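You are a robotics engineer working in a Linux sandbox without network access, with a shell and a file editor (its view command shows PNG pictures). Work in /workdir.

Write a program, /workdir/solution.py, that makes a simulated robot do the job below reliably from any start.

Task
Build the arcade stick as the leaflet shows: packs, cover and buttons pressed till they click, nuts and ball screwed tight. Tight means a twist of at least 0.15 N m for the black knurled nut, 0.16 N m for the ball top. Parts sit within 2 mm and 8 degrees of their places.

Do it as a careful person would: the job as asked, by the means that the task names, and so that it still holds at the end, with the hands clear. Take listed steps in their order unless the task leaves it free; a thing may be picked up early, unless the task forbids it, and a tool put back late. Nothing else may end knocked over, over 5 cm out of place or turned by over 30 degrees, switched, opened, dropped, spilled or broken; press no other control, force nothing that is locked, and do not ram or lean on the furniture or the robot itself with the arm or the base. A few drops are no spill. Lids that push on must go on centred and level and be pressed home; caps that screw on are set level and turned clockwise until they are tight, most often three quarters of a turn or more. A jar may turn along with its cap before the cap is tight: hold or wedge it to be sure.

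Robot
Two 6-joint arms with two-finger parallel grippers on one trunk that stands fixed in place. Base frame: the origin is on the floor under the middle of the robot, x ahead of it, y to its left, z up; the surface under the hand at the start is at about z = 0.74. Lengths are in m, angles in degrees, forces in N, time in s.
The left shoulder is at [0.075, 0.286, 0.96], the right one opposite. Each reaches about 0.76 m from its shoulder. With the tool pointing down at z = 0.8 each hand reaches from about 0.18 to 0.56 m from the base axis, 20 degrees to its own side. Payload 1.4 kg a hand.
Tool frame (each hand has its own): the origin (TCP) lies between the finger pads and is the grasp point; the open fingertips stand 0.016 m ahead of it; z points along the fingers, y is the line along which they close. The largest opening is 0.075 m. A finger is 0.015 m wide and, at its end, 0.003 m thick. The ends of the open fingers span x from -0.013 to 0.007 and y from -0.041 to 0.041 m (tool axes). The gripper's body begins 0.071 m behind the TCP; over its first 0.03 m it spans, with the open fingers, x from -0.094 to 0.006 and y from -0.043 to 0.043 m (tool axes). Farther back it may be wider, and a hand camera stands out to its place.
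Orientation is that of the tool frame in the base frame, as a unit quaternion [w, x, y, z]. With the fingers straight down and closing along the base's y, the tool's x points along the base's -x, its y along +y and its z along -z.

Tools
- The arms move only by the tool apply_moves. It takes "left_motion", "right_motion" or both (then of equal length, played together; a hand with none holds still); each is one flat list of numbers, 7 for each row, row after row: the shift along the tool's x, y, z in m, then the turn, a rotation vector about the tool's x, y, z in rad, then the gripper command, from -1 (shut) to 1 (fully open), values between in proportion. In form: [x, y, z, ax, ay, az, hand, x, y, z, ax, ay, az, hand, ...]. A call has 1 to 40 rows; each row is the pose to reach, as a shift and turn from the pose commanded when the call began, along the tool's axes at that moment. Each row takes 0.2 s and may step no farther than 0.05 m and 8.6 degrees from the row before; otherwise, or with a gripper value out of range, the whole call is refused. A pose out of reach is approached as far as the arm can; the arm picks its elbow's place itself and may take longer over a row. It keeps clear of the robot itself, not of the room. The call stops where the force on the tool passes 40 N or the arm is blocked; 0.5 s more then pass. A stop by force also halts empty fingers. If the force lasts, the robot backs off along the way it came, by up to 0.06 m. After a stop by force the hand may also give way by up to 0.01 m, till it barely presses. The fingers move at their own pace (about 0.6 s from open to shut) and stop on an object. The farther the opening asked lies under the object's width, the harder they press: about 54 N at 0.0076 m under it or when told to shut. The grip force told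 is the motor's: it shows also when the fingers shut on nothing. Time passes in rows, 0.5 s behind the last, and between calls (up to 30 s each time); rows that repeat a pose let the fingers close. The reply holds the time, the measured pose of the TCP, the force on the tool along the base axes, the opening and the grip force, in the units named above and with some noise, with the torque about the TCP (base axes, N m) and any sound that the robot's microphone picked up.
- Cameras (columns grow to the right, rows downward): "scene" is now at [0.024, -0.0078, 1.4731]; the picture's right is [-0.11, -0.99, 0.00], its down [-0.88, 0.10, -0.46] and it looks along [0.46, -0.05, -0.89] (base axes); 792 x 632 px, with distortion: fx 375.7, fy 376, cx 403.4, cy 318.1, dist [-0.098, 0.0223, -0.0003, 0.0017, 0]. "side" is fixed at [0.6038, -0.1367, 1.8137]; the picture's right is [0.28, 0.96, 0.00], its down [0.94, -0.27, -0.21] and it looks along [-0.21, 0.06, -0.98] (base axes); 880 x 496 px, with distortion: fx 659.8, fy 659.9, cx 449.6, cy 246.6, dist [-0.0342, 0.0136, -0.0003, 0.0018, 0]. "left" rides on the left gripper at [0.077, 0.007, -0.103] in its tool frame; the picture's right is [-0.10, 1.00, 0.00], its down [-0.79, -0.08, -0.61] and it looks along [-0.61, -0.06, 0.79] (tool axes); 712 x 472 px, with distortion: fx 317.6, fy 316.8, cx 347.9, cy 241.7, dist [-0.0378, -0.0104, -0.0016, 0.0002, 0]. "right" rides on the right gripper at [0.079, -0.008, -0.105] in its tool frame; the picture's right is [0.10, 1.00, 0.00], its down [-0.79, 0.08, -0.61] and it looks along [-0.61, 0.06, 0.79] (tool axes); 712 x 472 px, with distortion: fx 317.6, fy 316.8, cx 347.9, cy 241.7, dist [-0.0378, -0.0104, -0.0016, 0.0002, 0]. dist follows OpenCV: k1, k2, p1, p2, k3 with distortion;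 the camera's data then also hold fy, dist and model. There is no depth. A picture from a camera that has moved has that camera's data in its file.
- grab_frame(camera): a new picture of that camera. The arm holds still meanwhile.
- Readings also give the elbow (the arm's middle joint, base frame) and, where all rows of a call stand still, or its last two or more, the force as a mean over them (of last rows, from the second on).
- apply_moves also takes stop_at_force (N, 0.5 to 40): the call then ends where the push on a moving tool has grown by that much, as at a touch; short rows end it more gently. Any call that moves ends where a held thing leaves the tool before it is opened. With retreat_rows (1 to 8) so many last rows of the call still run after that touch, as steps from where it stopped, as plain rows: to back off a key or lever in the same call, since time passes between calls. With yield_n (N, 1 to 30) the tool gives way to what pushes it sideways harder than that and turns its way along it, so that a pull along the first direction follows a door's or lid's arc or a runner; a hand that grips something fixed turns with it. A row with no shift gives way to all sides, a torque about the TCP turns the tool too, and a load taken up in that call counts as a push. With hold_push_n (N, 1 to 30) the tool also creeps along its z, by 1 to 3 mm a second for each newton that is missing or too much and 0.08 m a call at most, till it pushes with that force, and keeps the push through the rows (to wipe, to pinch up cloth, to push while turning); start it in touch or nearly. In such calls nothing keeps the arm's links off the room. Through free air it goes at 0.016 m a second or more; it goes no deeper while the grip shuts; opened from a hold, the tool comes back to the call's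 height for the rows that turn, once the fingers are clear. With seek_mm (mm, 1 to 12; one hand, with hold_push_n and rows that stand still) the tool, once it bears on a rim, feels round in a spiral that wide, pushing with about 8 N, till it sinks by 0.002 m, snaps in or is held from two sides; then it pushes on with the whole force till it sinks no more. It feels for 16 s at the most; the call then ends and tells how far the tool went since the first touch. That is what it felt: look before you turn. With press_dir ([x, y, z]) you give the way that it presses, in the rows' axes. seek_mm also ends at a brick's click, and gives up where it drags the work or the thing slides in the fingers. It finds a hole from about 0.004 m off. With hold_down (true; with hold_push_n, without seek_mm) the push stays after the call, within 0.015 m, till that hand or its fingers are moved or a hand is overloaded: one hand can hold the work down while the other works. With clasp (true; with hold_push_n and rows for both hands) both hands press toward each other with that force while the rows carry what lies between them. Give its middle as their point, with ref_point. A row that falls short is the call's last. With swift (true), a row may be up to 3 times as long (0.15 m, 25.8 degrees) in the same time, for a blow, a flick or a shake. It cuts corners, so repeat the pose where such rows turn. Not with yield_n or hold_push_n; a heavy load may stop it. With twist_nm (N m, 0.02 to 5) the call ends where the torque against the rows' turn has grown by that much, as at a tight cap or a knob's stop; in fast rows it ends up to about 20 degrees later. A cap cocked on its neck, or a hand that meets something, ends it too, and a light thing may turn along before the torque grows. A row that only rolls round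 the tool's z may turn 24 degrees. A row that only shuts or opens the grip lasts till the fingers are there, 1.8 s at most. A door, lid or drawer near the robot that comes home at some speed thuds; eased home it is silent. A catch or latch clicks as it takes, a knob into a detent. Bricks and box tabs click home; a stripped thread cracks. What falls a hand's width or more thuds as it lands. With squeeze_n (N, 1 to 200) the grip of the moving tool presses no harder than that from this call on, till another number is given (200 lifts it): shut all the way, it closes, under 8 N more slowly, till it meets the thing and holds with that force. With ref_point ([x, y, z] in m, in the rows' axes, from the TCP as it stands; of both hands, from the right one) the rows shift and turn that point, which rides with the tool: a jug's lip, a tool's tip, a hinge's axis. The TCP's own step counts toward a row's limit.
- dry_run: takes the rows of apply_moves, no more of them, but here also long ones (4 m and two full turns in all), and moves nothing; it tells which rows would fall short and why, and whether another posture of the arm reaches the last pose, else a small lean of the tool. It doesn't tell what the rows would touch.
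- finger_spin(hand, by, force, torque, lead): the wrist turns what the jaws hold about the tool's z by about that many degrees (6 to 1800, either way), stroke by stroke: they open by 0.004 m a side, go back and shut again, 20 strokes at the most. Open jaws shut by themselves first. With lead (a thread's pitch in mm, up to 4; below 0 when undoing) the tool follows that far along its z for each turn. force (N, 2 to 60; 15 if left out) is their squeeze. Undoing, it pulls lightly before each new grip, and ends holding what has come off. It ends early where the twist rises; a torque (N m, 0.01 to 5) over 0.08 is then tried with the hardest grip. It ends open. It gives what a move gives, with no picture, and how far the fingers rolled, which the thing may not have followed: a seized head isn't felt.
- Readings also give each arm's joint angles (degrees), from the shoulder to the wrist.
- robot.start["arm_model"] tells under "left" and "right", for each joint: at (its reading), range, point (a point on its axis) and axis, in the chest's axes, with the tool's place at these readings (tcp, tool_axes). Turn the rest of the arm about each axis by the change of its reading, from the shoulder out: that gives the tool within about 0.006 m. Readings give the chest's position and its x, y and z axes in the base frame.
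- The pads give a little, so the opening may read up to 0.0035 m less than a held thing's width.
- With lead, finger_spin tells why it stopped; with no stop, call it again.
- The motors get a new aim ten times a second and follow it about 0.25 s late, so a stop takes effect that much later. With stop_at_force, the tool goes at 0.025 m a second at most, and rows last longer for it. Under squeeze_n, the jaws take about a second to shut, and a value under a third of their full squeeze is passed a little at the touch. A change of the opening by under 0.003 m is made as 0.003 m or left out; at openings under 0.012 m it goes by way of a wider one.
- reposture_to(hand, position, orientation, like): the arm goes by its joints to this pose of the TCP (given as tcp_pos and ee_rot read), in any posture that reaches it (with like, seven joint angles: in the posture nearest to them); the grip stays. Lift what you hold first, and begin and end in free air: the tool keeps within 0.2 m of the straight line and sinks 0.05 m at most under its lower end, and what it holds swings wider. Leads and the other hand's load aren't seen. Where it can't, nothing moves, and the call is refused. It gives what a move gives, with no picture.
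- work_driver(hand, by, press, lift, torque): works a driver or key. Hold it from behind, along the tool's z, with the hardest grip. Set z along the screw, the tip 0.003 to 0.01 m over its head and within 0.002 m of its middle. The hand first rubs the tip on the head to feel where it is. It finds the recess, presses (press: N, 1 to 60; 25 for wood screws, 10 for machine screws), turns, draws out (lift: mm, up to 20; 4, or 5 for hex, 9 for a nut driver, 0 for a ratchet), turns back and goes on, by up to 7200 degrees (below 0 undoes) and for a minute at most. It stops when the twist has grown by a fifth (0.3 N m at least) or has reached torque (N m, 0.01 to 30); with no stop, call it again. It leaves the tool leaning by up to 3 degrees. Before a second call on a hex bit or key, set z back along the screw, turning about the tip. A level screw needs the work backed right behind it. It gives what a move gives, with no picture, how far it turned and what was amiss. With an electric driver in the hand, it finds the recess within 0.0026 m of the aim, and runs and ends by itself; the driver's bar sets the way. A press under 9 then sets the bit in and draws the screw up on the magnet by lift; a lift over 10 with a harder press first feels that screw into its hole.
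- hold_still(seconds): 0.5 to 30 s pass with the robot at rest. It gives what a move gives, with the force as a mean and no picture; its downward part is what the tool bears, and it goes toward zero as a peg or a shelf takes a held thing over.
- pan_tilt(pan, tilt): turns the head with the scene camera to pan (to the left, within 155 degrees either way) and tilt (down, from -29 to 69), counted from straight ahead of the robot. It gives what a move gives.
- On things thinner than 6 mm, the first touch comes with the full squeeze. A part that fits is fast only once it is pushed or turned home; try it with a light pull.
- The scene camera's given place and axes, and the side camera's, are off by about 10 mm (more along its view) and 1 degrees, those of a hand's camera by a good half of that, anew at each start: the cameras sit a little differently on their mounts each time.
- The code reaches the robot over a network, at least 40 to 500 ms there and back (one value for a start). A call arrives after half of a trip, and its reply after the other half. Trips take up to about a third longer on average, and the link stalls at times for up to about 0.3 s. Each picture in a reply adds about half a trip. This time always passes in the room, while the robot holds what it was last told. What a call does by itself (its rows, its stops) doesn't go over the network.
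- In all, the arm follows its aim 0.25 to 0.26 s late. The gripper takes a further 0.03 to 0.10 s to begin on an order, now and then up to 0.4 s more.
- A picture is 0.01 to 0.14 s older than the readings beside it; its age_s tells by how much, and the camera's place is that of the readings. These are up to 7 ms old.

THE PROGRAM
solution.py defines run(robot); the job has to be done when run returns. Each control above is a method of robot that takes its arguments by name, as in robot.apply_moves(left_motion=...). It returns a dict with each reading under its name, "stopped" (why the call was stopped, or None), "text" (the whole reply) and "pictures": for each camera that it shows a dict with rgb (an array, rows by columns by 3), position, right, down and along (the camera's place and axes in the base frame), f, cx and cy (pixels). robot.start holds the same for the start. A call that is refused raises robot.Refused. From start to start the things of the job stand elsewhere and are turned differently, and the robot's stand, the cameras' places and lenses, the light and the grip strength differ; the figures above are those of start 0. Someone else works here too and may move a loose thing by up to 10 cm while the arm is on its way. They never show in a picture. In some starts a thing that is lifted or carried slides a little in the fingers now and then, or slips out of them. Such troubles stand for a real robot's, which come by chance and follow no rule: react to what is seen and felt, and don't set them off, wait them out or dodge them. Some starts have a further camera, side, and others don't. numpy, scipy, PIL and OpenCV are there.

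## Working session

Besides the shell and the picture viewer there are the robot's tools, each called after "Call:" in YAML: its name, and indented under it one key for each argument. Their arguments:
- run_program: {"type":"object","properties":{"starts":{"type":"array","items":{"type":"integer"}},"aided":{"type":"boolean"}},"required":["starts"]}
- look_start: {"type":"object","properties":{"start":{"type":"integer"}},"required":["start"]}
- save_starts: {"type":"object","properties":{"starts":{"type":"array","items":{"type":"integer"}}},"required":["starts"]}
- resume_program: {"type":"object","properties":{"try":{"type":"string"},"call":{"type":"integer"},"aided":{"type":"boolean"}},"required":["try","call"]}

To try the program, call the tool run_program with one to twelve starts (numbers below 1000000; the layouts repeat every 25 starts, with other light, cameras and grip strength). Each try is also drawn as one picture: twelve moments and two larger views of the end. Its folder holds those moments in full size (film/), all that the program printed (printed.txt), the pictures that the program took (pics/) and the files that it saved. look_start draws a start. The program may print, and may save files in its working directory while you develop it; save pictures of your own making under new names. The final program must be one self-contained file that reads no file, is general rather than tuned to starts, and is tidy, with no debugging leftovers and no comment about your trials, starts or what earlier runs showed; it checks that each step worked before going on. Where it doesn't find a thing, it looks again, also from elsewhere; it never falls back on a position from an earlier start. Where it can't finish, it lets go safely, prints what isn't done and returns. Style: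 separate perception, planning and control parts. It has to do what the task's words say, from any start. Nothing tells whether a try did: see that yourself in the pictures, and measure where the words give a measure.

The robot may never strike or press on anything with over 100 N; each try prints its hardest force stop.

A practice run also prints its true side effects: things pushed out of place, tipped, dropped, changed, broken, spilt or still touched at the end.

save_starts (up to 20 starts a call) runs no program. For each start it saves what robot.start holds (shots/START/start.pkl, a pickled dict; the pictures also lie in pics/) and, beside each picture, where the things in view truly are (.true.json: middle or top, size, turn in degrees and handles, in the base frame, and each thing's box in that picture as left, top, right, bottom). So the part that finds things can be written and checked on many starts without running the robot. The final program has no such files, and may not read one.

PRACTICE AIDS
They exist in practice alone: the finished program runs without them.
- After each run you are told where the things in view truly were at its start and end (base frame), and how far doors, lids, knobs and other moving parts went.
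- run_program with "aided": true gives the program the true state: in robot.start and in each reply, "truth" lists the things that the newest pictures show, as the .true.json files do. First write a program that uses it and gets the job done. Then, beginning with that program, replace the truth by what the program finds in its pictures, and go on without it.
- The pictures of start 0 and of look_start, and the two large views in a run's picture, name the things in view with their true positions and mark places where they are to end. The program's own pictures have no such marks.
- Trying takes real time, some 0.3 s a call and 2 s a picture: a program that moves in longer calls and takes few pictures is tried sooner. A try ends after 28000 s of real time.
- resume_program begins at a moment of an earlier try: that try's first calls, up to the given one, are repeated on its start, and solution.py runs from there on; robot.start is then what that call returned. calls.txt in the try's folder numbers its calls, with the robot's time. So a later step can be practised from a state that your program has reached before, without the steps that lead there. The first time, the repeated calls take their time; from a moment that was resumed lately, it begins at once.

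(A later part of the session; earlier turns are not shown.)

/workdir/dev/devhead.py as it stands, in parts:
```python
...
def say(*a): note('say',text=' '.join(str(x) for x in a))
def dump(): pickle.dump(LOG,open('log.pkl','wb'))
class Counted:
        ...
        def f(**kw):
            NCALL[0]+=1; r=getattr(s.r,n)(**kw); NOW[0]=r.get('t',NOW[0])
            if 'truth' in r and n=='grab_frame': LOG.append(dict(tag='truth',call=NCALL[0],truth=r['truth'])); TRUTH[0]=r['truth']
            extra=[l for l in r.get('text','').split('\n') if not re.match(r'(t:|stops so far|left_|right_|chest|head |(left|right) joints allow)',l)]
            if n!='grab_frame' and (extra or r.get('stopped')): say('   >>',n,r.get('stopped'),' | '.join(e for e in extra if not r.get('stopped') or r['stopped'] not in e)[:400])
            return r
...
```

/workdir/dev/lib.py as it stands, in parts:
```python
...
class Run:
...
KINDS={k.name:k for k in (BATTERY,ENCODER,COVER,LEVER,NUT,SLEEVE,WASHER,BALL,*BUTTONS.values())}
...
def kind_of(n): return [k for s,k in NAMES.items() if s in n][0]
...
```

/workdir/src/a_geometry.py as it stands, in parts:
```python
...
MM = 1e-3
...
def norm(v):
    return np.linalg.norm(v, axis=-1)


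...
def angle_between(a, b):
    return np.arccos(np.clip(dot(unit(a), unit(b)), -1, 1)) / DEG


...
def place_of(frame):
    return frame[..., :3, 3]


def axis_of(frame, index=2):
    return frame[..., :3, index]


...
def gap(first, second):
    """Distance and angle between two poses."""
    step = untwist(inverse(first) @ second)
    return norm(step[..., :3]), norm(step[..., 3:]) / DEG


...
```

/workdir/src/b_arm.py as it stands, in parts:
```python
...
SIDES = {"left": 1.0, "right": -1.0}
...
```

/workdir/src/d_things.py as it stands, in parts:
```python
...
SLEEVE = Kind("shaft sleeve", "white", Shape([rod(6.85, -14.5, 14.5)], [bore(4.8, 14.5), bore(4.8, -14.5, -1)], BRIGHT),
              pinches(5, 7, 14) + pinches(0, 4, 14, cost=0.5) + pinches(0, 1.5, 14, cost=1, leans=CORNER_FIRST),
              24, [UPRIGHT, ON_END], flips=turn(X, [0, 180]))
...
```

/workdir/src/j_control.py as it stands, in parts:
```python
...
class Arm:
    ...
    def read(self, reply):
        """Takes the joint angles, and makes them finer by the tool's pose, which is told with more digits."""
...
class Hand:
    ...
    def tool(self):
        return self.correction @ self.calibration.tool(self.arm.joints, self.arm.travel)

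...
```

```bash
cd /workdir && f(){ awk -v a=$2 -v b=$3 '$1>=a && $1<=b' runs/014_start$1/say.txt | cut -c1-170 | sed 's/stopped in row \([0-9]*\).*left the tool.*/HELD LEFT \1/'; echo; }; f 350 250 302 | grep -v identify | tail -22; f 355 160 226 | grep -v identify| tail -32; f 356 160 196 | grep -v identify| tail -22; f 354 560 615 | grep -v identify | tail -30
```

```text
272 667s take knurled nut left cost 5.8 lean 40 width 0.022 skew 0
275 676s at grasp [ 0.39  0.03  3.49  0.27 -0.26 -0.23]
276 678s at grasp [ 0.29  0.23  3.38  0.24 -0.02 -0.12]
277 681s at grasp [ 0.06  0.95  3.79  0.47 -0.16  0.01]
278 683s gripped 0.0207 54.0 0.022
280 684s held knurled nut evidence 0.83 (0.83) support 0.62 62 [ 0.7  -0.   -0.94 -0.04 -1.42  0.05]
280 684s hover cost 3.6 lean 51
282 689s held knurled nut evidence 0.73 (0.73) support 0.55 62 [ 0.1  -0.04 -0.22 -0.04 -0.08  0.05]
283 695s lowered to 2.0 [ 3.41 -4.93  7.3  -1.05 -0.99 -0.28] [0.7, 0.5, 1.5]
285 699s pull 1.699831990142009 [0.5, -0.7, -3.4]
289 707s screw right sweep 230.0 lean 7
293 721s stroke lag [ 0.23 -1.39  0.15  1.4   0.16  1.03] work 0.29 [0.08, -0.06, 0.08] [1.6, 3.2, -0.2] 0.0041 [-0.06  0.14 -3.53]
294 730s stroke lag [ 0.63 -1.47  0.26 -0.13 -0.19  1.2 ] work 0.31 [0.0, -0.06, 0.06] [2.0, 2.4, 1.4] 0.0 [-1.04 -7.25 -3.68]
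295 739s stroke lag [ 0.58 -1.4   0.12  0.12 -0.25  1.4 ] work 0.34 [0.01, -0.05, 0.07] [1.3, 1.1, 0.5] 0.0 [-1.06 -6.96 -3.77]
296 749s stroke lag [ 0.44 -1.37  0.13  0.03 -0.27  0.88] work 0.24 [-0.02, 0.0, 0.06] [2.0, 2.8, 0.7] 0.0 [-1.55 -6.34 -3.57]
297 758s stroke lag [ 0.53 -1.23 -0.13  0.48 -0.56  0.97] work 0.24 [-0.05, 0.03, 0.02] [2.5, 3.6, 0.6] 0.0 [-0.07 -6.94 -3.71]
298 767s stroke lag [ 0.86 -1.41  0.3   1.69 -1.7   0.95] work 0.31 [-0.18, 0.19, 0.15] [4.1, 2.2, 1.3] 0.0041 [ 9.1  -5.77 -3.54]
299 776s stroke lag [ 0.98 -1.21  0.03  1.84 -2.11  0.9 ] work 0.28 [-0.19, 0.12, 0.11] [4.3, 2.4, 0.5] 0.0041 [10.25 -7.54 -3.37]
300 786s stroke lag [ 0.98 -1.49  0.44  1.33 -1.89  1.34] work 0.39 [-0.16, 0.02, 0.11] [1.6, -0.6, 1.4] 0.0041 [ 9.25 -7.46 -3.62]
301 786s   truth []
302 795s stroke lag [ 1.03 -1.29  0.15  1.85 -1.77  1.2 ] work 0.34 [-0.15, 0.15, 0.13] [4.9, 3.1, -0.1] 0.0041 [10.02 -6.77 -3.32]

183 436s at grasp [-0.1   0.94 -0.05  0.15 -0.18 -0.05]
184 438s gripped 0.0205 58.6 0.022
186 439s held knurled nut evidence 1.21 (1.17) support 0.70 51 [-1.87 -0.08  2.12 -0.03 -8.35 -0.  ]
186 439s hover cost 0.1 lean 8
188 446s held knurled nut evidence 1.28 (1.28) support 0.69 51 [ 0.36 -0.03 -0.47  0.    0.17  0.  ]
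189 452s lowered to 2.0 [ 0.95 -1.76  6.7  -0.08 -0.44 -0.36] [0.6, -1.1, 3.6]
191 456s pull 11.816897344160582 [-0.1, -0.4, -2.1]
192 457s hover cost 0.1 lean 8
194 460s held knurled nut evidence 1.31 (1.31) support 0.70 51 [ 0.08 -0.02 -0.14  0.01  0.27  0.  ]
195 466s lowered to 2.0 [ 0.28 -0.58  7.03 -0.14 -0.36  0.02] [1.7, -0.6, 4.1]
197 470s pull 9.925479371656886 [-0.5, 1.1, -1.0]
198 472s hover cost 0.1 lean 8
200 476s held knurled nut evidence 1.20 (1.20) support 0.67 51 [ 0.06 -0.01 -0.09 -0.01 -0.56 -0.  ]
201 481s lowered to 2.0 [-0.13 -0.21  7.23  0.15 -0.24 -0.11] [1.7, -0.7, 3.7]
203 487s pull 11.746129735968891 [1.3, -0.8, -1.3]
204 488s hover cost 0.1 lean 8
206 492s held knurled nut evidence 1.24 (1.24) support 0.68 51 [-0.07  0.01  0.    0.04 -0.01  0.01]
207 497s lowered to 2.0 [-1.56 -1.54  4.61 -0.54  0.29  0.02] [0.4, -0.5, 1.1]
209 502s pull 0.9371078499759156 [2.8, -1.7, -12.0]
212 506s screw left sweep 230.0 lean 8
216 520s stroke lag [-0.34 -0.89  0.41  0.    0.46 -0.54] work 0.17 [-0.09, -0.02, 0.07] [0.7, -0.1, -0.5] 0.0202 [-3.11  0.27  0.29]
217 529s stroke lag [-0.14 -0.82  0.4   1.17  1.18 -0.09] work 0.11 [0.15, 0.4, 0.08] [3.7, -2.8, 0.5] 0.0205 [ 0.72 -3.53  0.62]
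218 538s stroke lag [-0.3  -0.55  0.24  1.16  0.81 -0.67] work 0.19 [-0.06, 0.23, 0.07] [2.7, -2.0, -0.3] 0.0202 [ 0.23 -2.76  1.52]
219 548s stroke lag [-0.09 -0.86  0.57  0.96  0.9  -0.74] work 0.23 [-0.09, 0.12, 0.09] [3.8, -1.0, 0.3] 0.0208 [ 1.12 -2.26  1.12]
220 557s stroke lag [-0.37 -1.09  0.75  0.86  1.13 -0.58] work 0.23 [0.16, 0.44, 0.05] [4.5, -2.4, 0.3] 0.0205 [ 0.35 -4.42  0.49]
221 566s stroke lag [-0.13 -0.98  0.61  0.87  1.01 -0.75] work 0.24 [0.13, 0.26, 0.09] [4.6, -2.9, -0.5] 0.0202 [ 0.54 -2.54  0.61]
222 576s stroke lag [-0.24 -1.29  0.94  0.41  1.   -0.56] work 0.24 [-0.06, 0.06, 0.07] [1.1, -0.7, -0.4] 0.0208 [-0.03 -2.96  0.2 ]
223 585s stroke lag [-0.31 -0.69  0.49  0.98  1.   -0.56] work 0.20 [0.03, 0.17, 0.02] [3.8, -2.8, -0.1] 0.0205 [ 0.43 -3.65  1.61]
224 585s   truth [([0.333, 0.15, 0.808], -48.0, 0)]
225 595s stroke lag [-0.06 -0.9   0.35  1.02  1.31 -0.27] work 0.14 [-0.12, 0.08, 0.1] [0.1, -0.2, 0.2] 0.0202 [-0.37 -2.75 -0.08]
226 595s   truth [([0.333, 0.15, 0.808], 80.0, 0)]

160 356s screw left sweep 220.0 lean 0
165 367s    >> apply_moves HELD LEFT 16
165 367s MISHAP the left arm was stopped: HELD LEFT 16
167 369s GAVE UP carry_out
167 369s ===== 5 knurled nut cpu 24
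174 388s take knurled nut left cost 0.0 lean 3 width 0.022 skew 0
177 397s at grasp [ 0.93 -1.34 -1.51 -0.17 -0.36 -0.01]
178 400s at grasp [ 1.05  0.93  0.78  0.01 -0.1   0.01]
179 401s gripped 0.0207 51.5 0.022
181 402s held knurled nut evidence 0.73 (0.63) support 0.50 54 [-1.26 -0.13  3.58  0.   -9.67  0.  ]
181 402s hover cost 0.1 lean 10
183 405s held knurled nut evidence 1.16 (1.16) support 0.66 53 [ 0.52 -0.02 -1.25  0.01  0.16  0.  ]
184 410s lowered to 2.0 [ 0.42 -0.6   6.37  0.23 -0.18 -0.09] [0.1, -0.2, 3.4]
186 414s pull 12.228737941033406 [-0.1, -0.1, -2.1]
187 415s hover cost 0.1 lean 10
189 419s held knurled nut evidence 1.22 (1.22) support 0.67 52 [ 0.23 -0.02 -0.41  0.03  0.56  0.01]
190 424s lowered to 2.0 [ 0.76 -0.97  6.45 -0.18 -0.36  0.09] [0.6, 0.4, 3.4]
192 429s pull 12.452508795096739 [0.2, -1.1, -2.9]
193 430s hover cost 0.1 lean 9
195 433s held knurled nut evidence 0.32 (0.08) support 0.27 54 [-0.13 -0.09  0.1  -0.05 10.84 -0.  ]
195 433s hover cost 0.0 lean 2

577 1491s   done dust washer fast False
577 1491s ===== 8 ball top cpu 75
579 1493s bore False 0.02 shown 1001 turned 0 tilt 0 [ 0. -0.  0.]
581 1496s bore False -0.00 shown 1003 turned 0 tilt 0 [-0.18 -0.12  0.08]
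581 1496s take ball top left cost 0.5 lean 15 width 0.035 skew 0
583 1498s bore False -0.00 shown 999 turned 0 tilt 0 [-0.63 -1.11  0.84]
584 1503s at grasp [ 1.89 -0.56  0.68  0.05 -0.28  0.1 ]
585 1504s gripped 0.0331 51.1 0.035
587 1505s held ball top evidence 0.73 (0.73) support 0.78 31 [ 0.7   0.05  0.21  0.   -0.   -0.  ]
590 1512s bore True 1.75 shown 1002 turned 0 tilt 75 [-1.05 -2.1   1.15]
591 1516s hover cost 0.3 lean 15
593 1520s held ball top evidence 0.57 (0.57) support 0.59 31 [-1.42  0.02  2.59 -0.   -0.    0.  ]
594 1525s lowered to 2.0 [-1.05 -3.62  5.42 -0.1  -0.55 -0.39] [2.8, -1.5, 2.5]
595 1532s    >> apply_moves stopped in row 29 (left hand): the force on the tool passed its limit at 40 N (the readings are from after the stop); the commanded pose is no
596 1533s pull 1.9511329293714352 [-14.3, 10.2, -2.1]
598 1536s    >> apply_moves None left hand out of reach, approached as far as the arm can: row 1 (row 1: the arm can't take that pose from this posture; short by 0.0 m an
599 1538s screw left sweep 185.0 lean 15
604 1552s stroke lag [ 0.54  0.62 -0.04  4.73 -1.97  0.03] work 0.52 [-0.13, -0.27, 0.12] [-3.3, 4.8, -0.6] 0.0331 [22.63 -3.54  3.1 ]
605 1562s stroke lag [-0.26  0.8  -1.13  0.63 -0.31 -0.34] work 0.82 [0.01, 0.05, 0.04] [-0.6, -0.2, -1.5] 0.0 [-1.78  0.4  -1.63]
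606 1572s stroke lag [-0.19  0.94 -0.92  0.71 -0.38 -0.17] work 0.74 [-0.04, -0.01, 0.09] [-5.7, 4.2, -0.9] 0.0 [-0.02  0.13  0.45]
607 1582s stroke lag [-0.24  0.94 -0.92  0.73 -0.31 -0.42] work 0.78 [-0.01, -0.04, 0.03] [-6.1, 3.6, -1.1] 0.0 [-0.51 -0.33  0.45]
608 1591s stroke lag [-0.21  1.23 -1.6   1.31 -0.37 -0.42] work 1.21 [0.02, 0.0, -0.01] [-1.9, 1.0, -0.2] 0.0 [-0.03 -0.04 -0.09]
609 1601s stroke lag [-0.01  0.88 -0.89  0.52 -0.37 -0.13] work 0.69 [-0.07, -0.07, 0.03] [-6.0, 4.5, -0.9] 0.0 [0.26 1.81 0.12]
610 1611s stroke lag [-0.22  1.31 -1.53  1.04 -0.29 -0.31] work 1.16 [-0.03, -0.05, 0.05] [-5.8, 3.4, -0.2] 0.0 [-0.8   0.04  0.85]
611 1621s stroke lag [ 0.1   0.83 -1.11  0.76 -0.23 -0.25] work 0.82 [-0.01, -0.04, 0.02] [-3.0, 1.3, 0.3] 0.0 [ 0.57  2.29 -1.26]
612 1632s stroke lag [-0.19  0.95 -1.12  1.   -0.42 -0.18] work 0.86 [-0.01, 0.02, 0.05] [-6.0, 4.0, -0.8] 0.0 [ 0.38 -0.06 -0.38]
613 1641s stroke lag [-0.33  1.09 -1.22  0.95 -0.42 -0.29] work 0.96 [0.0, 0.01, 0.06] [-1.6, 0.3, -1.4] 0.0 [-0.7  -0.72  0.34]
614 1641s   truth [([0.497, -0.005, 0.854], 44.0, 0)]
615 1651s stroke lag [-0.19  1.39 -1.93  1.45 -0.21 -0.41] work 1.41 [-0.01, -0.06, 0.02] [-4.7, 3.5, -1.6] 0.0 [-0.6  -0.06 -0.17]
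```

```bash
cd /workdir && cat > dev/t_aim.py <<'E'
exec(open('/workdir/dev/lib.py').read())
SAG = np.array([0.0, 0.15, 0.08, 0.06, 0.0, 0.02])
for d in sorted(glob.glob('/workdir/runs/'+sys.argv[1]+'*')):
    r=Run(d); print(d[-3:])
    for hand in SIDES:
        last=np.zeros(6); n=0
        for l in r.L:
            if l['tag']=='find_aim' and l['hand']==hand and len(sys.argv)>2: print('   find_aim',l['call'],l['joints']-l['aims'][0])
            if l['tag']=='play' and l['hand']==hand and len(l['aims'])>11 and not l['stopped']:
                a=l['aims'][-11:,:6]; dd=np.diff(a[:,0])
                if (dd[1:]*dd[:-1]<0).all() and abs(dd[-1])<.25:
                    e=l['joints']-a[-1]-SAG
                    if abs(e-last).max()>.55 and n<8: print('  ',hand,l['call'],e,l['joints'].round()); n+=1
                    last=e
E
python3 dev/t_aim.py 014_start351 1;python3 dev/t_aim.py 014_start35[2-7] | head -80
```

```text
351
   find_aim 1 [ 0.06 -0.    0.    0.    0.02 -0.03]
   find_aim 52 [ 0.03  0.07  0.03 -0.07  0.04 -0.  ]
   find_aim 162 [ 0.21  0.05  0.04 -0.09  0.06  0.02]
   find_aim 171 [-0.05  0.09  0.03 -0.08 -0.02 -0.07]
   find_aim 178 [ 0.05  0.03  0.02 -0.13 -0.03 -0.03]
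   find_aim 185 [ 0.03  0.07  0.02  0.03 -0.    0.02]
   left 343 [ 0.16  0.06 -0.33 -0.29 -0.17  0.06] [ 11.  13. 119.  46.  91. 115.]
   find_aim 356 [-0.03  0.01  0.1  -0.15 -0.1  -0.01]
   find_aim 363 [ 0.1   0.04  0.08 -0.13  0.   -0.  ]
   find_aim 370 [-0.09 -0.    0.08 -0.29 -0.13  0.01]
   find_aim 377 [ 0.08  0.05  0.02 -0.12 -0.16  0.04]
   left 435 [-0.24 -0.22 -0.55  0.28  0.   -0.22] [54. 63. 52. 62. 91. 42.]
   left 494 [ 0.12  0.01  0.55 -0.38  0.16  0.06] [ 40.  53.  59.  65.  91. -76.]
   left 527 [ 0.09 -0.13 -0.21 -0.39  0.12 -0.15] [55. 61. 57. 57. 92. 41.]
   left 539 [-0.05  0.01  0.82 -0.71  0.12  0.09] [33. 58. 50. 69. 91. 97.]
   left 606 [ 0.03 -0.02 -0.14 -0.13 -0.03 -0.09] [ 56.  59.  60.  57.  91. -97.]
   find_aim 3 [-0.06  0.   -0.   -0.   -0.02  0.03]
   right 383 [ 0.2  -0.12  0.49 -0.96  0.71 -0.7 ] [ 9. 46. 93. 44. 76. 83.]
   right 420 [ 0.12  0.94  0.4  -1.7   0.75 -0.44] [ 27.  22. 134.  32.  95. -39.]
   right 510 [ 0.06  0.44  0.23 -1.08  0.74 -0.64] [  1.  28. 123.  30.  83.  96.]
   right 686 [ 0.19  0.27  0.16 -0.73  0.64 -0.38] [  5.  38. 102.  40.  80. -92.]
   right 698 [ 0.58 -0.42  2.17 -1.42  0.57 -0.16] [ 55.  52.  61.  68.  90. -97.]
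   right 732 [ 0.31 -0.06  0.5  -1.07  0.72 -0.33] [10. 43. 91. 48. 98. 96.]
   right 744 [ 0.41 -0.34  1.51 -1.49  0.71 -0.31] [44. 51. 64. 66. 90. -3.]
352
   left 398 [-0.05  0.21 -0.91  0.37 -0.16 -0.13] [ 10.  52.  64.  70.  97. 113.]
   left 442 [ 0.03  0.05  0.1   0.12  0.12 -0.11] [41. 55. 74. 57. 88. 26.]
   left 512 [ 0.02 -0.29 -0.35  0.12 -0.02  0.08] [ 0. 47. 85. 51. 91. -5.]
   left 677 [-0.07  0.26  0.2  -0.07 -0.03  0.04] [ 55.  66.  49.  61. 111.  71.]
   left 794 [-0.11 -0.41  0.4  -0.24 -0.23 -0.18] [ 25.  64.  41.  53.  73. -33.]
   right 624 [ 0.03  0.41 -1.1   0.07 -0.12 -0.32] [ 13.  44.  93.  27.  57. -66.]
   right 769 [ 0.09  1.04 -1.8   0.42  0.16 -0.31] [ 24.  66.  49.  53. 122.  75.]
   right 808 [-0.17  0.46 -0.41 -0.04 -0.08 -0.57] [ 43.  46.  87.  47.  63. -93.]
   right 927 [-0.11  0.54 -0.6  -0.02 -0.04 -0.57] [ 43.  47.  86.  46.  62. -90.]
   right 945 [-0.13  0.44 -0.27 -0.69 -0.22 -0.6 ] [ 50.  31. 117.  -1.  96.   9.]
   right 963 [-0.07  0.56 -0.79  0.06  0.15 -0.32] [ 43.  47.  86.  46.  62. -91.]
   right 1068 [-0.13  0.28  0.15 -0.85 -0.06 -0.5 ] [ 60.  53.  73.  48. 122.  88.]
   right 1135 [ 0.42  0.64 -1.17  0.07  0.09  0.01] [-7. 57. 71. 55. 79. 82.]
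353
   left 62 [-0.01 -0.36  0.13 -0.54 -0.05 -0.03] [ 13.  34. 120. -11.  99.   8.]
   left 238 [ 0.12  0.44 -0.9   0.34 -0.04 -0.01] [19. 67. 42. 60. 88. -9.]
   left 384 [ 0.17 -0.08  0.08 -0.05 -0.03 -0.01] [26. 47. 85. 36. 90. -2.]
   left 779 [ 0.01 -0.36  0.24  0.28 -0.05  0.04] [ 57.  50.  89.  18. 127.  70.]
   right 253 [-0.43  0.88 -2.02  0.51  0.24 -0.39] [46. 53. 66. 58. 92.  2.]
   right 255 [-0.46  0.72 -1.48  0.12  0.21 -0.28] [46. 53. 67. 58. 92.  2.]
   right 277 [-0.56  1.14 -2.16  0.01  0.23 -0.53] [ 57.  57.  68.  40. 111.  57.]
   right 293 [ 0.04  0.46 -0.42  0.14  0.01 -0.03] [ 29.  68.  36.  66.  63. -73.]
   right 336 [-0.02 -0.21  0.21  0.1  -0.02 -0.1 ] [ 35.  34. 111.  31.  94.  48.]
   right 351 [ 0.16  0.38  0.12 -0.42 -0.06 -0.09] [  43.   51.   66.   63.   84. -112.]
   right 517 [ 0.07 -0.09 -0.84  0.52  0.14 -0.29] [ 10.  61.  43.  74.  92. 101.]
   right 526 [ 0.1  -0.09  0.03 -0.21 -0.05 -0.01] [-24.  34. 109.  36.  93.  44.]
354
   left 134 [-0.45  1.06 -2.23  0.92 -0.06 -0.1 ] [ 25.  61.  52.  63.  89. -94.]
   left 153 [-0.37  0.23 -1.21  0.16 -0.31 -0.32] [ 30.  40. 100.  23. 107.  54.]
   left 169 [-0.37  0.87 -2.79  0.75 -0.12 -0.56] [ 37.  67.  34.  67. 111.  71.]
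   left 210 [-0.57  0.04 -1.    0.47  0.02 -0.65] [49. 48. 84. 44. 89. 87.]
   left 318 [-0.69 -0.33 -1.12  1.    0.   -0.26] [ 52.  45.  89.  43.  92. -67.]
   left 347 [-0.55  0.45 -1.21  0.44 -0.12 -0.36] [ 37.  48.  70.  61.  96. 114.]
   left 375 [ 0.13 -0.09  0.05  0.02  0.08 -0.2 ] [-1. 55. 69. 52. 90. 73.]
   left 603 [ 0.03 -0.31 -1.05 -1.91 -0.2   0.39] [ 37.  59.  40.  74. 104.  94.]
   right 123 [ 0.15 -0.57  0.76 -0.81 -0.17 -0.24] [30. 58. 53. 39. 89. -6.]
   right 332 [-0.03 -0.17  0.   -0.35 -0.01 -0.15] [ 66.  69.  65.  65. 132. -68.]
   right 434 [-0.63  0.55  0.07 -1.28 -0.25 -0.41] [ 45.  31. 138. -38.  89.  -3.]
   right 652 [-0.06  0.18 -0.07 -0.15  0.12 -0.35] [  4.  50.  86.  60.  92. -15.]
   right 674 [ 0.02  0.9  -0.95 -0.24 -0.08 -0.36] [-10.  58.  72.  66.  75.  32.]
   right 688 [-0.02  0.08  0.66 -1.03 -0.26 -0.32] [ 55.  56.  74.  59. 102. -64.]
   right 940 [-0.25  0.81 -0.14 -0.74 -0.13 -0.48] [ 11.  31. 118.  39.  94. -39.]
   right 986 [-0.2   0.07 -0.01 -0.21  0.23 -0.11] [ 13.  42. 100.  43. 104. -79.]
355
   left 83 [ 0.14  0.18  0.1  -0.49 -0.1  -0.13] [ 27.  46.  73.  61.  90. -62.]
   left 165 [ 0.1  -0.36  0.14  0.17 -0.14  0.2 ] [ 16.  29. 105.  46.  89. 113.]
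   left 381 [-0.04 -1.22  0.12  1.13  0.47  0.17] [-25.  64.  79.  76. 116. -39.]
   left 439 [ 0.23 -0.32  0.38 -0.09  0.2   0.25] [ 2. 46. 89. 46. 90.  3.]
   left 1838 [-0.03 -0.49 -0.42  1.31  0.16 -0.23] [  6.  43.  92.  45.  90. -36.]
   left 2096 [ 0.05  0.05 -0.32  0.31  0.05 -0.16] [ 50.  30. 119.  39.  96. -37.]
   right 1076 [ 0.38 -0.41 -0.43  0.31 -0.64  0.32] [ 55.  31. 112.  37.  89. -53.]
   right 1283 [ 0.34  0.02 -0.5   0.82 -0.76  0.48] [ 48.  25. 127.  37.  92. -16.]
   right 1324 [ 0.36 -0.05 -0.15  0.09 -0.52  0.68] [ 24.  37. 104.  40.  89.  53.]
   right 1445 [ 0.48 -0.18 -0.48  0.74 -0.5   0.77] [ 29.  25. 124.  33.  90. -13.]
   right 1579 [ 0.37 -0.67 -0.81  1.61  0.7   0.45] [ 41.  26. 121.  37.  92.  -4.]
   right 1590 [ 0.65 -0.38  0.25  0.37 -0.68  0.57] [ 20.  19. 133.  29.  90.  -9.]
   right 1711 [ 0.28 -0.22  0.41  0.01 -0.51  0.49] [20. 46. 88. 48. 87. 59.]
   right 1753 [ 0.35  0.08 -0.84  0.9  -0.67  0.64] [ 45.  26. 122.  35.  91. -19.]
356
   left 85 [-0.13  0.39 -1.1   0.51  0.08  0.06] [ 32.  55.  56.  71.  89. -59.]
   left 94 [ 0.13 -0.01 -0.43  0.25 -0.05  0.09] [ 15.  43.  86.  53.  89. -46.]
   left 112 [-0.18 -0.61  0.21  0.05 -0.11  0.05] [ 56.  34. 112.  36.  93. -62.]
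   left 128 [ 0.01 -0.05  0.   -0.16 -0.03 -0.24] [ 23.  35.  96.  51.  89. 111.]
   left 340 [-0.05 -0.04 -0.51  0.14  0.08 -0.11] [56. 46. 90. 49. 86.  1.]
   left 410 [-0.02 -0.33  0.24 -0.32  0.17  0.13] [-10.  69.  48.  61.  97.  26.]
   left 445 [-0.09 -0.31  0.2  -0.03 -0.15 -0.32] [  3.  27. 123.  31.  90.  32.]
   left 509 [ 0.01 -0.23  0.35 -0.08  0.05  0.06] [ -6.  23. 129.  23.  87. -22.]
   right 758 [-0.14 -0.43  0.82 -0.2   0.15 -0.4 ] [ 11.  19. 133.  27.  88. -22.]
   right 798 [ 0.45 -0.22  0.72 -0.45 -0.02 -0.01] [ 57.  38. 104.  44.  93. -35.]
   right 826 [-0.1  -0.09 -0.16  0.27  0.28 -0.36] [-29.  74.  49.  68.  57.  53.]
   right 868 [ 0.1  -0.72  0.89 -0.73  0.18 -0.14] [-6. 61. 59. 61. 91. 47.]
   right 907 [ 0.31 -1.17  1.68 -0.99  0.29 -0.09] [ 33.  44.  75.  60.  89. -95.]
   right 1040 [ 0.09 -1.45  2.35 -1.58  0.09 -0.27] [37. 55. 54. 69. 88. 29.]
   right 1051 [-0.09 -0.24  0.59 -0.69 -0.09 -0.68] [ 12.  33. 112.  35.  88.  85.]
   right 1061 [ 0.19 -0.83  1.17 -0.31  0.18 -0.24] [29. 40. 82. 58. 88. 96.]
357
   left 233 [-0.05 -0.37  0.09 -0.25  0.    0.18] [ 45.  48.  86.  45.  89. -95.]
   left 462 [ 0.01  0.3  -0.89  0.44  0.01 -0.22] [ 31.  60.  41.  70. 111.  70.]
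   left 489 [ 0.1  -0.61  0.88 -0.33 -0.06 -0.17] [ 31.  59.  43.  69. 110.  70.]
```

```bash
cd /workdir && python3 - <<'E'
exec(open('/workdir/dev/lib.py').read())
r=Run('014_start351')
for l in r.L:
    if l['tag'] in('play','find_aim') and l['hand']=='right' and l['call']<385:
        print(l['call'],l['tag'],len(l['aims']),l['joints']-l['aims'][-1][:6],l['aims'][-1][:6].round(),l.get('options'),[x for x in l['text'].split('\n') if 'allow' in x])
print(l['text'] if 'text' in l else '')
print([l for l in r.L if l['tag']=='find_aim'][3]['text'])
E
head -20 runs/014_start351/calls.txt; grep -B1 -A1 reposture runs/014_start351/calls.txt | sed -n 8,24p
```

```text
3 find_aim 1 [-0.06  0.   -0.   -0.   -0.02  0.03] [-0. 27. 94. 60. 90. -0.] None []
4 play 7 [ 0.12  0.47  1.19 -0.99  0.7   0.53] [-40.  10.  90.  80.  90. -15.] {'swift': True} ["right joints allow a turn about the tool's z of: [140.0, -100.0]"]
20 play 16 [ 0.03 -0.93  0.61  0.25  0.57 -0.61] [32. 58. 40. 76. 61. 57.] {'swift': True} ["right joints allow a turn about the tool's z of: [60.0, -30.0]"]
22 play 4 [ 0.02  0.68  0.08 -0.76 -0.48 -0.44] [ 49.  51.  53.  76. 111.  89.] {'swift': True} ["right joints allow a turn about the tool's z of: [20.0, -40.0]"]
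24 play 4 [ 0.27  1.03 -0.55  0.37  0.51 -0.09] [ 27.  25. 112.  22.  70.  95.] {'swift': True} ["right joints allow a turn about the tool's z of: [20.0, -220.0]"]
26 play 8 [-0.01 -0.98  0.63 -0.2  -0.58  0.46] [52. 35. 70. 53. 86. -7.] {'swift': True} ["right joints allow a turn about the tool's z of: [130.0, -110.0]"]
28 play 8 [-0.37 -0.77  0.33 -0.48 -0.61  0.07] [  66.   50.   68.   76.  116. -107.] {'swift': True} ["right joints allow a turn about the tool's z of: [70.0, -10.0]"]
30 play 4 [ 0.52  0.26 -0.12  0.54  0.61  0.26] [  59.    4.  126.   24.  103. -107.] {'swift': True} ["right joints allow a turn about the tool's z of: [230.0, -10.0]"]
32 play 15 [ 0.22 -0.42  0.48 -0.51  0.57 -0.41] [-40.  10.  90.  80.  90. -15.] {'swift': True} ["right joints allow a turn about the tool's z of: [140.0, -100.0]"]
329 play 10 [-0.33  0.14  0.32  0.43  1.33 -1.74] [ -0.  16. 123.  43.  22. -91.] {'swift': True} ["right joints allow a turn about the tool's z of: [220.0, -20.0]"]
331 play 10 [ 0.53  0.21  1.17 -1.07  0.2  -0.32] [-40.  10.  90.  80.  90. -15.] {'swift': True} ["right joints allow a turn about the tool's z of: [140.0, -100.0]"]
379 play 12 [ 0.4  -0.94  1.6  -0.48  0.17 -0.6 ] [19. 48. 72. 55. 94. 32.] {'swift': True} ["right joints allow a turn about the tool's z of: [80.0, -150.0]"]
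381 play 4 [ 0.26  0.44  0.21 -1.19  1.23 -0.85] [10. 47. 81. 59. 76. 69.] {'swift': True} ["right joints allow a turn about the tool's z of: [40.0, -190.0]"]
383 play 18 [ 0.2   0.03  0.57 -0.9   0.71 -0.68] [ 9. 46. 92. 45. 75. 83.] {} ["right joints allow a turn about the tool's z of: [30.0, -210.0]"]
384 play 11 [ 0.16  0.37  0.36 -0.76  0.73 -0.33] [ 9. 46. 92. 45. 75. 83.] {} ["right joints allow a turn about the tool's z of: [30.0, -210.0]"]
END cpu 72
t: 374.4
left_tcp_pos: [0.4259, 0.1874, 0.8707]
left_ee_rot: [0.058, 0.494, 0.867, 0.013]
left_wrist_force: [1.8, -1.2, -0.5]
left_ft_torque: [0.01, -0.02, -0.03]
left_gripper_width: 0.0059
left_grasp_force: 0.2
left_joint angles: [21.4, 28.9, 0.0, 92.8, 51.4, 90.5, -38.0]
left_elbow: [0.1978, 0.2461, 1.191]
right_tcp_pos: [0.2632, -0.487, 0.9966]
right_ee_rot: [0.002, 0.213, 0.977, -0.006]
right_wrist_force: [0.5, -0.3, 0.5]
right_ft_torque: [-0.03, -0.03, 0.0]
right_gripper_width: 0.0751
right_grasp_force: 0.1
right_joint angles: [-39.9, 9.7, 0.0, 90.2, 79.5, 90.5, -15.3]
right_elbow: [0.1089, -0.341, 1.22]
chest position: [-0.0, 0.0001, 0.9599]
chest axes: [[1.0, 0.0, 0.0], [0.0, 1.0, 0.0], [0.0, 0.0, 1.0]]
head pan, tilt: [0.0, 58.0]
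stops so far: 1
1 1.1 s reposture_to
2 2.4 s apply_moves
3 3.1 s reposture_to
4 5.2 s apply_moves
5 6.4 s pan_tilt
6 6.5 s grab_frame
7 13.9 s apply_moves
8 14.0 s grab_frame
9 15.8 s apply_moves
10 15.8 s grab_frame
11 18.4 s apply_moves
12 18.5 s grab_frame
13 20.0 s apply_moves
14 20.1 s grab_frame
15 23.4 s apply_moves
16 23.5 s grab_frame
17 25.0 s apply_moves
18 25.1 s grab_frame
19 27.5 s apply_moves
20 31.3 s apply_moves
53 82.9 s apply_moves
--
161 373.4 s apply_moves
162 374.4 s reposture_to
163 377.8 s apply_moves
--
170 397.9 s apply_moves
171 399.0 s reposture_to
172 401.2 s apply_moves
--
177 412.4 s apply_moves
178 413.4 s reposture_to
179 416.6 s apply_moves
--
184 427.4 s apply_moves
185 428.3 s reposture_to
186 431.0 s apply_moves
```

```bash
cd /workdir && cat > dev/f.sh <<'E'
# usage: f.sh RUN FROM TO
awk -v a=$2 -v b=$3 '$1>=a && $1<=b' $(ls -d /workdir/runs/*_start$1 | tail -1)/say.txt | cut -c1-150 | sed 's/stopped in row \([0-9]*\).*left the tool.*/HELD LEFT \1/; s/identify \(.*\) -> \1/id \1/; s/  */ /g'
E
for s in 361:10 358:9 357:10; do grep -n "===== ${s#*:} " runs/014_start${s%:*}/say.txt | head -2; done; bash dev/f.sh 361 470 560 | grep -v "views 1.*slant [345]"
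```

```text
327:432 1009s ===== 10 orange button cpu 61
340:445 1031s ===== 10 orange button cpu 64
454:671 1759s ===== 9 white button cpu 92
479:700 1822s ===== 9 white button cpu 98
505:721 1592s ===== 10 orange button cpu 99
561:809 1773s ===== 10 orange button cpu 112
470 1079s at grasp [ 4.53 -3.61 -4.98 -0.08 -0.5 -0.24]
471 1080s gripped 0.0255 50.9 0.027
473 1081s held orange button evidence 0.96 (0.96) support 0.46 80 [0.48 0.06 0.07 0.03 0.68 0.01]
473 1081s set down [313.87 10.55 776.12] cost 6.9 lean 14 tilt 0
479 1090s id orange button views 1 score 1.73 tilt 4 slant 24 [-0.02 -1.55 -1.47] [312.71 3.75 759.8 ]
482 1100s id orange button views 2 score 0.96 tilt 0 slant 32 [ 0.43 -1.24 2.48] [313.14 2.51 762.28]
483 1104s take orange button right cost 0.7 lean 15 width 0.027 skew 0
485 1108s id orange button views 3 score 1.71 tilt 0 slant 41 [ 0.01 -0.01 -0.01] [313.15 2.5 762.27]
486 1113s at grasp [ 3.36 -4.91 -6.93 -0.41 -0.09 0.31]
487 1116s at grasp [ 3.17 -4.41 -7.46 -0.46 -0.02 0.22]
488 1119s at grasp [ 4.41 -3.95 -5.3 -0.22 -0.39 -0.2 ]
489 1120s gripped 0.0257 51.6 0.027
491 1122s held orange button evidence 0.70 (0.70) support 0.41 90 [-0.03 -0.04 -0.53 -0.09 -0.68 0.02]
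491 1122s set down [ 412.51 -126.45 774.33] cost 6.9 lean 14 tilt 0
497 1134s take orange button right cost 0.7 lean 15 width 0.027 skew 0
499 1136s id orange button views 2 score 1.76 tilt 0 slant 41 [-0.02 0.08 -0.08] [ 424. -130.42 762.53]
500 1141s at grasp [ 3.38 -4.44 -4.75 -0.24 -0.22 0.06]
501 1144s at grasp [ 3.44 -3.44 -3.96 -0.35 -0.39 0.11]
502 1147s at grasp [ 2.85 -3.25 -5.06 -0.45 -0.1 0.27]
503 1148s gripped 0.0257 50.4 0.027
505 1149s held orange button evidence 1.10 (1.10) support 0.61 87 [ 0.68 -0.02 -0.65 -0.2 -0.3 0.06]
505 1149s set down [312.47 13.63 774.65] cost 6.9 lean 15 tilt 0
511 1159s take orange button right cost 0.7 lean 15 width 0.027 skew 0
513 1161s id orange button views 2 score 1.73 tilt 0 slant 38 [-0.14 -0.05 -0.01] [315.81 9.47 762.51]
514 1166s at grasp [ 4.02 -4.54 -5.34 -0.36 -0.33 0.17]
515 1169s at grasp [ 3.82 -4.72 -4.33 -0.33 -0.34 0.17]
516 1172s at grasp [ 3.65 -4.83 -4.66 -0.47 -0.05 0.24]
517 1173s gripped 0.0255 51.0 0.027
519 1175s held orange button evidence 0.94 (0.94) support 0.53 87 [-1.16 -0.04 0.24 0.1 0.61 -0.04]
519 1175s set down [312.07 13.89 775.43] cost 6.9 lean 16 tilt 0
523 1183s MISHAP the orange button could not be turned the right way
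525 1186s ===== 10 orange button cpu 75
527 1187s take orange button right cost 0.7 lean 15 width 0.027 skew 0
529 1189s id orange button views 2 score 1.80 tilt 0 slant 38 [-0.08 -0.01 -0.02] [316.52 6.71 762.5 ]
530 1194s at grasp [ 2.64 -3.84 -6.04 -0.34 -0.03 0.32]
531 1197s at grasp [ 2.72 -3.85 -5.22 -0.35 -0.14 0.23]
532 1200s at grasp [ 2.62 -4.24 -5.03 -0.46 -0.15 0.16]
533 1201s gripped 0.0255 50.8 0.027
535 1203s held orange button evidence 0.83 (0.83) support 0.50 87 [-1.14 -0.04 0.84 0.5 0.43 -0.14]
535 1203s set down [310.81 14.44 775.64] cost 6.9 lean 15 tilt 0
541 1211s take orange button right cost 0.7 lean 15 width 0.027 skew 0
543 1214s id orange button views 2 score 1.73 tilt 0 slant 38 [-0.13 -0.13 -0.09] [314.13 8.67 762.48]
544 1219s at grasp [ 3.12 -4.33 -6.56 -0.33 -0.24 0.14]
545 1222s at grasp [ 4.51 -3.82 -5.26 -0.39 -0.31 -0.07]
546 1225s at grasp [ 3.4 -3.93 -5.35 -0.12 -0.36 -0.01]
547 1226s gripped 0.0255 51.4 0.027
549 1228s held orange button evidence 0.69 (0.69) support 0.44 81 [-0.74 0.02 0.5 -0.08 -0.69 0.03]
549 1228s set down [310.86 14.49 774.4 ] cost 7.1 lean 22 tilt 0
555 1236s take orange button right cost 0.7 lean 15 width 0.027 skew 0
557 1239s id orange button views 2 score 1.76 tilt 0 slant 38 [-0.05 -0.05 -0.09] [315.35 8.52 762.46]
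558 1244s at grasp [ 2.78 -4.53 -5.15 -0.39 -0.15 0.13]
559 1247s at grasp [ 3.48 -3.95 -6.04 -0.32 -0.24 0.18]
560 1250s at grasp [ 4.09 -4.63 -6.76 -0.46 -0.26 -0.05]
```

```bash
cd /workdir && bash dev/f.sh 358 671 745 | grep -v "views 1.*slant [345]"; echo; bash dev/f.sh 360 125 190 | grep -v "views 1.*slant [345]" | head -50
```

```text
671 1759s seated ball top evidence 0.66 support 0.69 48 [-0.13 0.09 0.48 0.06 -0.01 0.01]
671 1759s SEATED ball top
671 1759s truth [([0.523, 0.003, 0.85], 60.0, 0)]
671 1759s done ball top fast True
671 1759s ===== 9 white button cpu 92
674 1766s id white button views 1 score 1.84 tilt 0 slant 23 [-6.02 5.51 1.64] [ 429.95 -349.8 762.47]
674 1766s id yellow button views 1 score 1.77 tilt 0 slant 29 [-0.63 1.89 -0.02] [ 395.12 -419.23 762.48]
674 1766s take white button right cost 1.5 lean 30 width 0.027 skew 0
676 1769s id white button views 2 score 1.06 tilt 0 slant 54 [-0.14 -0.01 0.24] [ 429.81 -349.81 762.71]
676 1769s take white button right cost 2.5 lean 30 width 0.027 skew 0
678 1774s id white button views 3 score 1.42 tilt 0 slant 50 [-0.01 0.07 0.13] [ 429.79 -349.74 762.83]
679 1779s at grasp [ 2.16 -2.99 -1.87 -0.32 -0.42 -0. ]
680 1782s at grasp [ 1.47 -3.28 -2.28 -0.3 -0.2 -0.09]
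681 1785s at grasp [ 0.67 -2.58 -2.18 -0.33 -0.01 -0.1 ]
682 1786s gripped 0.0255 57.1 0.027
684 1787s held white button evidence 0.74 (0.74) support 0.49 88 [-0.86 -0.02 -0.64 -0.07 -0.57 0.04]
684 1787s set down [386.57 -4.87 775.61] cost 8.2 lean 29 tilt 0
690 1799s take white button right cost 1.5 lean 30 width 0.027 skew 0
692 1804s id white button views 2 score 0.88 tilt 0 slant 50 [ 0.53 0.17 -0.51] [397.26 -10.3 762.54]
692 1804s take white button right cost 2.5 lean 30 width 0.027 skew 0
694 1808s id white button views 3 score 1.02 tilt 0 slant 50 [-0.42 -0.15 0.34] [396.84 -10.45 762.87]
694 1808s take white button right cost 2.5 lean 30 width 0.027 skew 0
696 1813s id white button views 3 score 0.88 tilt 0 slant 51 [ 0.71 0.3 -0.08] [397.55 -10.15 762.8 ]
696 1813s take white button right cost 2.5 lean 30 width 0.027 skew 0
698 1818s id white button views 3 score 1.11 tilt 2 slant 50 [-0.66 -0.19 0.56] [396.89 -10.34 763.36]
698 1818s MISHAP no hand can take the white button
700 1822s ===== 9 white button cpu 98
702 1825s take white button right cost 1.5 lean 30 width 0.027 skew 0
704 1828s id white button views 2 score 1.29 tilt 0 slant 53 [ 0.6 -0.58 -0.72] [ 580.32 -407.43 761.86]
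704 1828s take white button right cost 2.5 lean 30 width 0.027 skew 0
706 1832s id white button views 3 score 1.14 tilt 1 slant 52 [-0.1 -0.15 0.06] [ 580.21 -407.58 761.92]
707 1837s at grasp [ 3.17 -1.45 0.68 -0.32 -0.68 0.04]
708 1840s at grasp [ 3.47 -1.95 0.37 -0.37 -0.55 -0.04]
709 1843s at grasp [-0.56 -2.87 -3.56 -0.29 0.09 -0.18]
710 1844s gripped 0.0255 56.4 0.027
712 1846s held white button evidence 0.21 (0.21) support 0.17 85 [ 0.83 0.18 -0.46 -0.09 1.35 0.05]
712 1846s set down [392.48 54.16 775.16] cost 8.3 lean 31 tilt 0
718 1858s take white button right cost 1.5 lean 30 width 0.027 skew 0
720 1862s id white button views 2 score 0.54 tilt 0 slant 54 [ 0.58 -0.26 -1.34] [397.06 50.52 762.76]
720 1862s MISHAP the white button is no longer where it was
722 1866s ===== 9 white button cpu 102
724 1868s take white button right cost 1.5 lean 30 width 0.027 skew 0
726 1871s id white button views 2 score 0.81 tilt 3 slant 50 [ 0.01 -0.86 0.6 ] [398.05 50.38 763.17]
726 1871s take white button right cost 2.4 lean 27 width 0.027 skew 0
728 1874s id white button views 3 score 1.02 tilt 0 slant 53 [ 0.05 0.26 -0.29] [398.11 50.65 762.88]
728 1874s take white button right cost 2.5 lean 30 width 0.027 skew 0
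730 1878s id white button views 3 score 0.76 tilt 0 slant 50 [-0.33 -0.34 0.05] [397.78 50.31 762.93]
730 1878s take white button right cost 2.5 lean 30 width 0.027 skew 0
732 1883s id white button views 3 score 1.00 tilt 0 slant 50 [ 0.08 0.1 -0.03] [397.86 50.41 762.9 ]
733 1888s at grasp [ 2.46 -0.94 -3.22 -0.08 -0.47 0.04]
734 1891s at grasp [ 1.9 -2.71 -3.84 -0.31 -0.11 0.03]
735 1894s at grasp [ 3.54 0.88 -1.62 0.33 -0.68 -0.02]
736 1895s gripped 0.0255 57.5 0.027
738 1897s held white button evidence 0.89 (0.89) support 0.57 87 [-0.37 -0.22 -1.44 -0.1 -2.09 0.06]
738 1897s set down [392.75 54.47 775.8 ] cost 8.2 lean 28 tilt 0
744 1906s take white button right cost 1.5 lean 30 width 0.027 skew 0

126 215s held lever unit evidence 1.48 (1.48) support 0.77 157 [-0.43 0.15 0.2 -0.16 -1.26 -0.08]
126 215s hover cost 0.0 lean 1
128 220s held lever unit evidence 1.33 (1.33) support 0.70 158 [-0.08 0.05 0.07 -0.12 -0.09 -0.01]
129 225s lowered to 19.7 [-2.14 -2.03 14.97 0.07 0.5 -0.37] [-0.2, 1.0, -0.7]
130 230s lowered to 8.3 [-1.54 -2. 5.61 -0.24 0.54 -0.22] [2.4, -1.8, 0.4]
131 235s lowered to -3.0 [-0.91 -2.16 0.58 -0.29 0.25 -0.25] [-0.3, -0.2, 2.8]
135 239s seated lever unit evidence 0.71 support 0.46 261 [ 0.22 -0.03 0.85 -1.2 0.1 -0.26]
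135 239s SEATED lever unit
135 239s truth [([0.373, 0.052, 0.806], -90.0, 0)]
135 239s done lever unit fast False
135 239s ===== 4 knurled nut cpu 21
138 246s id knurled nut views 1 score 0.92 tilt 46 slant 24 [1.47 1.34 1.13] [202.96 31.36 748.13]
141 255s id knurled nut views 2 score 0.56 tilt 90 slant 33 [ 2.73 -12.05 2.82] [205.69 19.31 750.95]
147 271s id knurled nut views 2 score 0.91 tilt 42 slant 47 [ 0.01 -0.34 0.31] [202.5 30.42 749.55]
147 271s MISHAP no hand can take the knurled nut
149 274s ===== 4 knurled nut cpu 25
156 287s id knurled nut views 1 score 1.35 tilt 47 slant 23 [ 0.39 0.5 -0.49] [202.88 30.91 749.06]
159 295s id knurled nut views 2 score 0.63 tilt 90 slant 32 [ 3.42 -11.41 1.84] [206.3 19.51 750.9 ]
164 307s id knurled nut views 2 score 1.30 tilt 44 slant 39 [ 0.67 -1.17 1.54] [203.12 29.98 750.77]
165 319s take knurled nut left cost 13.2 lean 20 width 0.022 skew -30
167 323s id knurled nut views 3 score 0.87 tilt 42 slant 8 [-1.77 0.15 -1.8 ] [201.35 30.13 748.98]
167 323s MISHAP no hand can take the knurled nut
169 326s ===== 4 knurled nut cpu 39
171 327s id knurled nut views 1 score 0.76 tilt 42 slant 18 [ 0.86 -0.49 0.23] [202.21 29.65 749.21]
177 345s id knurled nut views 2 score 0.74 tilt 42 slant 39 [-0.84 0.36 -1.77] [202.91 31.01 749.41]
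177 345s MISHAP no hand can take the knurled nut
179 348s ===== 4 knurled nut cpu 42
182 355s id knurled nut views 1 score 1.32 tilt 42 slant 23 [-0.66 0.08 -0.2 ] [202.25 31.08 749.21]
185 363s id knurled nut views 2 score 0.74 tilt 93 slant 31 [ 8.7 -5.66 3.23] [210.95 25.42 752.43]
185 363s MISHAP no hand can take the knurled nut
187 367s GAVE UP carry_out
187 367s ===== 5 knurled nut cpu 43
190 374s id knurled nut views 1 score 1.61 tilt 46 slant 21 [-7.58 5.21 -3.26] [203.37 30.63 749.18]
```

```bash
cd /workdir && cat > dev/t_held.py <<'E'
exec(open('/workdir/dev/lib.py').read())
rows=[]
for d in sorted(glob.glob('/workdir/runs/'+sys.argv[1]+'*')):
    r=Run(d); truth={l['call']:l['truth'] for l in r.L if l['tag']=='truth'}; prev=-9; n=0
    for l in r.L:
        if l['tag']=='say' and l['text'].startswith('gripped'): n=0
        if l['tag']=='held':
            n+=1; k=KINDS[l['kind']]; T=[t for t in truth.get(l['number'],[]) if kind_of(t['name']) is k and norm(np.array(t['centre'])-place_of(l['frame']))<.04]
            if not T: continue
            t=T[0]; tb,ta=(angle_between(axis_of(f),Z) for f in (l['before'],l['frame'])); ch=gap(l['before'],l['frame'])
            if k is SLEEVE: tb,ta=min(tb,180-tb),min(ta,180-ta); t['tilt']=min(t['tilt'],180-t['tilt'])
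            rows.append((d[-3:],l['number'],k.name,n,tb,ta,t['tilt'],ch[0]/MM,ch[1],l['evidence']))
pickle.dump(rows,open('/tmp/held.pkl','wb'))
for name in sorted(set(r[2] for r in rows)):
    R=[r for r in rows if r[2]==name and r[3]<=2]; big=[r for r in R if r[8]>5]
    print(name,len(R),'big changes',len(big),'right',sum(abs(r[5]-r[6])<abs(r[4]-r[6]) for r in big),'| missed',[(r[0],r[1],round(r[5]),r[6]) for r in R if r[8]<=5 and abs(r[5]-r[6])>5 and name!='ball top'][:8])
    print('     ',[(r[0],r[1],round(r[4]),round(r[5]),r[6]) for r in big][:14])
E
python3 dev/t_held.py 014
```

```text
ball top 39 big changes 0 right 0 | missed []
      []
battery pack 28 big changes 0 right 0 | missed []
      []
bay cover 20 big changes 0 right 0 | missed []
      []
blue button 59 big changes 5 right 0 | missed []
      [('353', 618, 1, 6, 1), ('357', 2210, 2, 4, 1), ('361', 1285, 1, 9, 1), ('361', 1299, 1, 4, 0), ('361', 1345, 0, 21, 0)]
dust washer 28 big changes 0 right 0 | missed [('359', 242, 0, 7), ('359', 244, 1, 7)]
      []
encoder 27 big changes 0 right 0 | missed []
      []
green button 84 big changes 11 right 3 | missed []
      [('352', 1181, 8, 19, 21), ('355', 1492, 0, 6, 5), ('355', 1799, 3, 5, 0), ('355', 1801, 1, 5, 5), ('357', 1533, 4, 4, 0), ('357', 1549, 2, 4, 1), ('357', 1563, 3, 3, 0), ('357', 1637, 3, 4, 1), ('357', 1639, 4, 8, 5), ('357', 2022, 85, 94, 85), ('357', 2111, 0, 7, 0)]
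knurled nut 58 big changes 18 right 1 | missed [('352', 447, 0, 6), ('354', 271, 0, 8), ('355', 119, 0, 6), ('356', 183, 1, 6), ('356', 241, 0, 7), ('357', 239, 1, 8), ('360', 255, 1, 9), ('361', 120, 0, 7)]
      [('351', 116, 1, 10, 0), ('351', 195, 1, 8, 2), ('352', 355, 0, 8, 1), ('352', 445, 3, 7, 0), ('354', 215, 1, 8, 9), ('354', 269, 1, 9, 1), ('355', 117, 3, 7, 1), ('355', 186, 18, 11, 16), ('356', 116, 3, 6, 0), ('356', 181, 3, 7, 3), ('356', 239, 0, 9, 0), ('356', 289, 3, 7, 0), ('356', 344, 4, 7, 2), ('357', 237, 1, 9, 1)]
lever unit 25 big changes 0 right 0 | missed []
      []
orange button 86 big changes 6 right 2 | missed [('351', 439, 1, 7), ('357', 959, 2, 7)]
      [('351', 441, 1, 10, 7), ('358', 855, 0, 13, 1), ('358', 973, 0, 12, 0), ('358', 1005, 0, 12, 1), ('361', 577, 0, 10, 3), ('361', 621, 0, 10, 6)]
red button 57 big changes 2 right 0 | missed [('361', 1745, 1, 6)]
      [('351', 553, 1, 8, 1), ('361', 1743, 1, 6, 0)]
shaft sleeve 44 big changes 10 right 0 | missed [('356', 429, 2, 13), ('358', 453, 1, 9)]
      [('351', 247, 1, 9, 1), ('354', 380, 1, 9, 1), ('354', 441, 1, 9, 1), ('354', 490, 1, 10, 3), ('355', 248, 1, 10, 1), ('356', 427, 90, 76, 90), ('358', 399, 1, 10, 1), ('358', 451, 90, 81, 90), ('361', 277, 1, 10, 0), ('361', 297, 1, 10, 0)]
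white button 175 big changes 19 right 5 | missed [('352', 970, 0, 22), ('355', 738, 1, 6)]
      [('352', 683, 1, 20, 1), ('352', 813, 1, 9, 0), ('352', 829, 0, 18, 0), ('352', 851, 1, 13, 1), ('352', 853, 1, 10, 14), ('352', 932, 0, 21, 0), ('352', 968, 0, 21, 2), ('355', 736, 2, 6, 0), ('357', 607, 0, 20, 0), ('357', 623, 1, 12, 3), ('357', 649, 0, 19, 89), ('358', 776, 0, 13, 0), ('358', 794, 0, 13, 1), ('358', 826, 1, 22, 0)]
yellow button 55 big changes 1 right 1 | missed [('355', 1290, 4, 11)]
      [('355', 1288, 1, 11, 9)]
```

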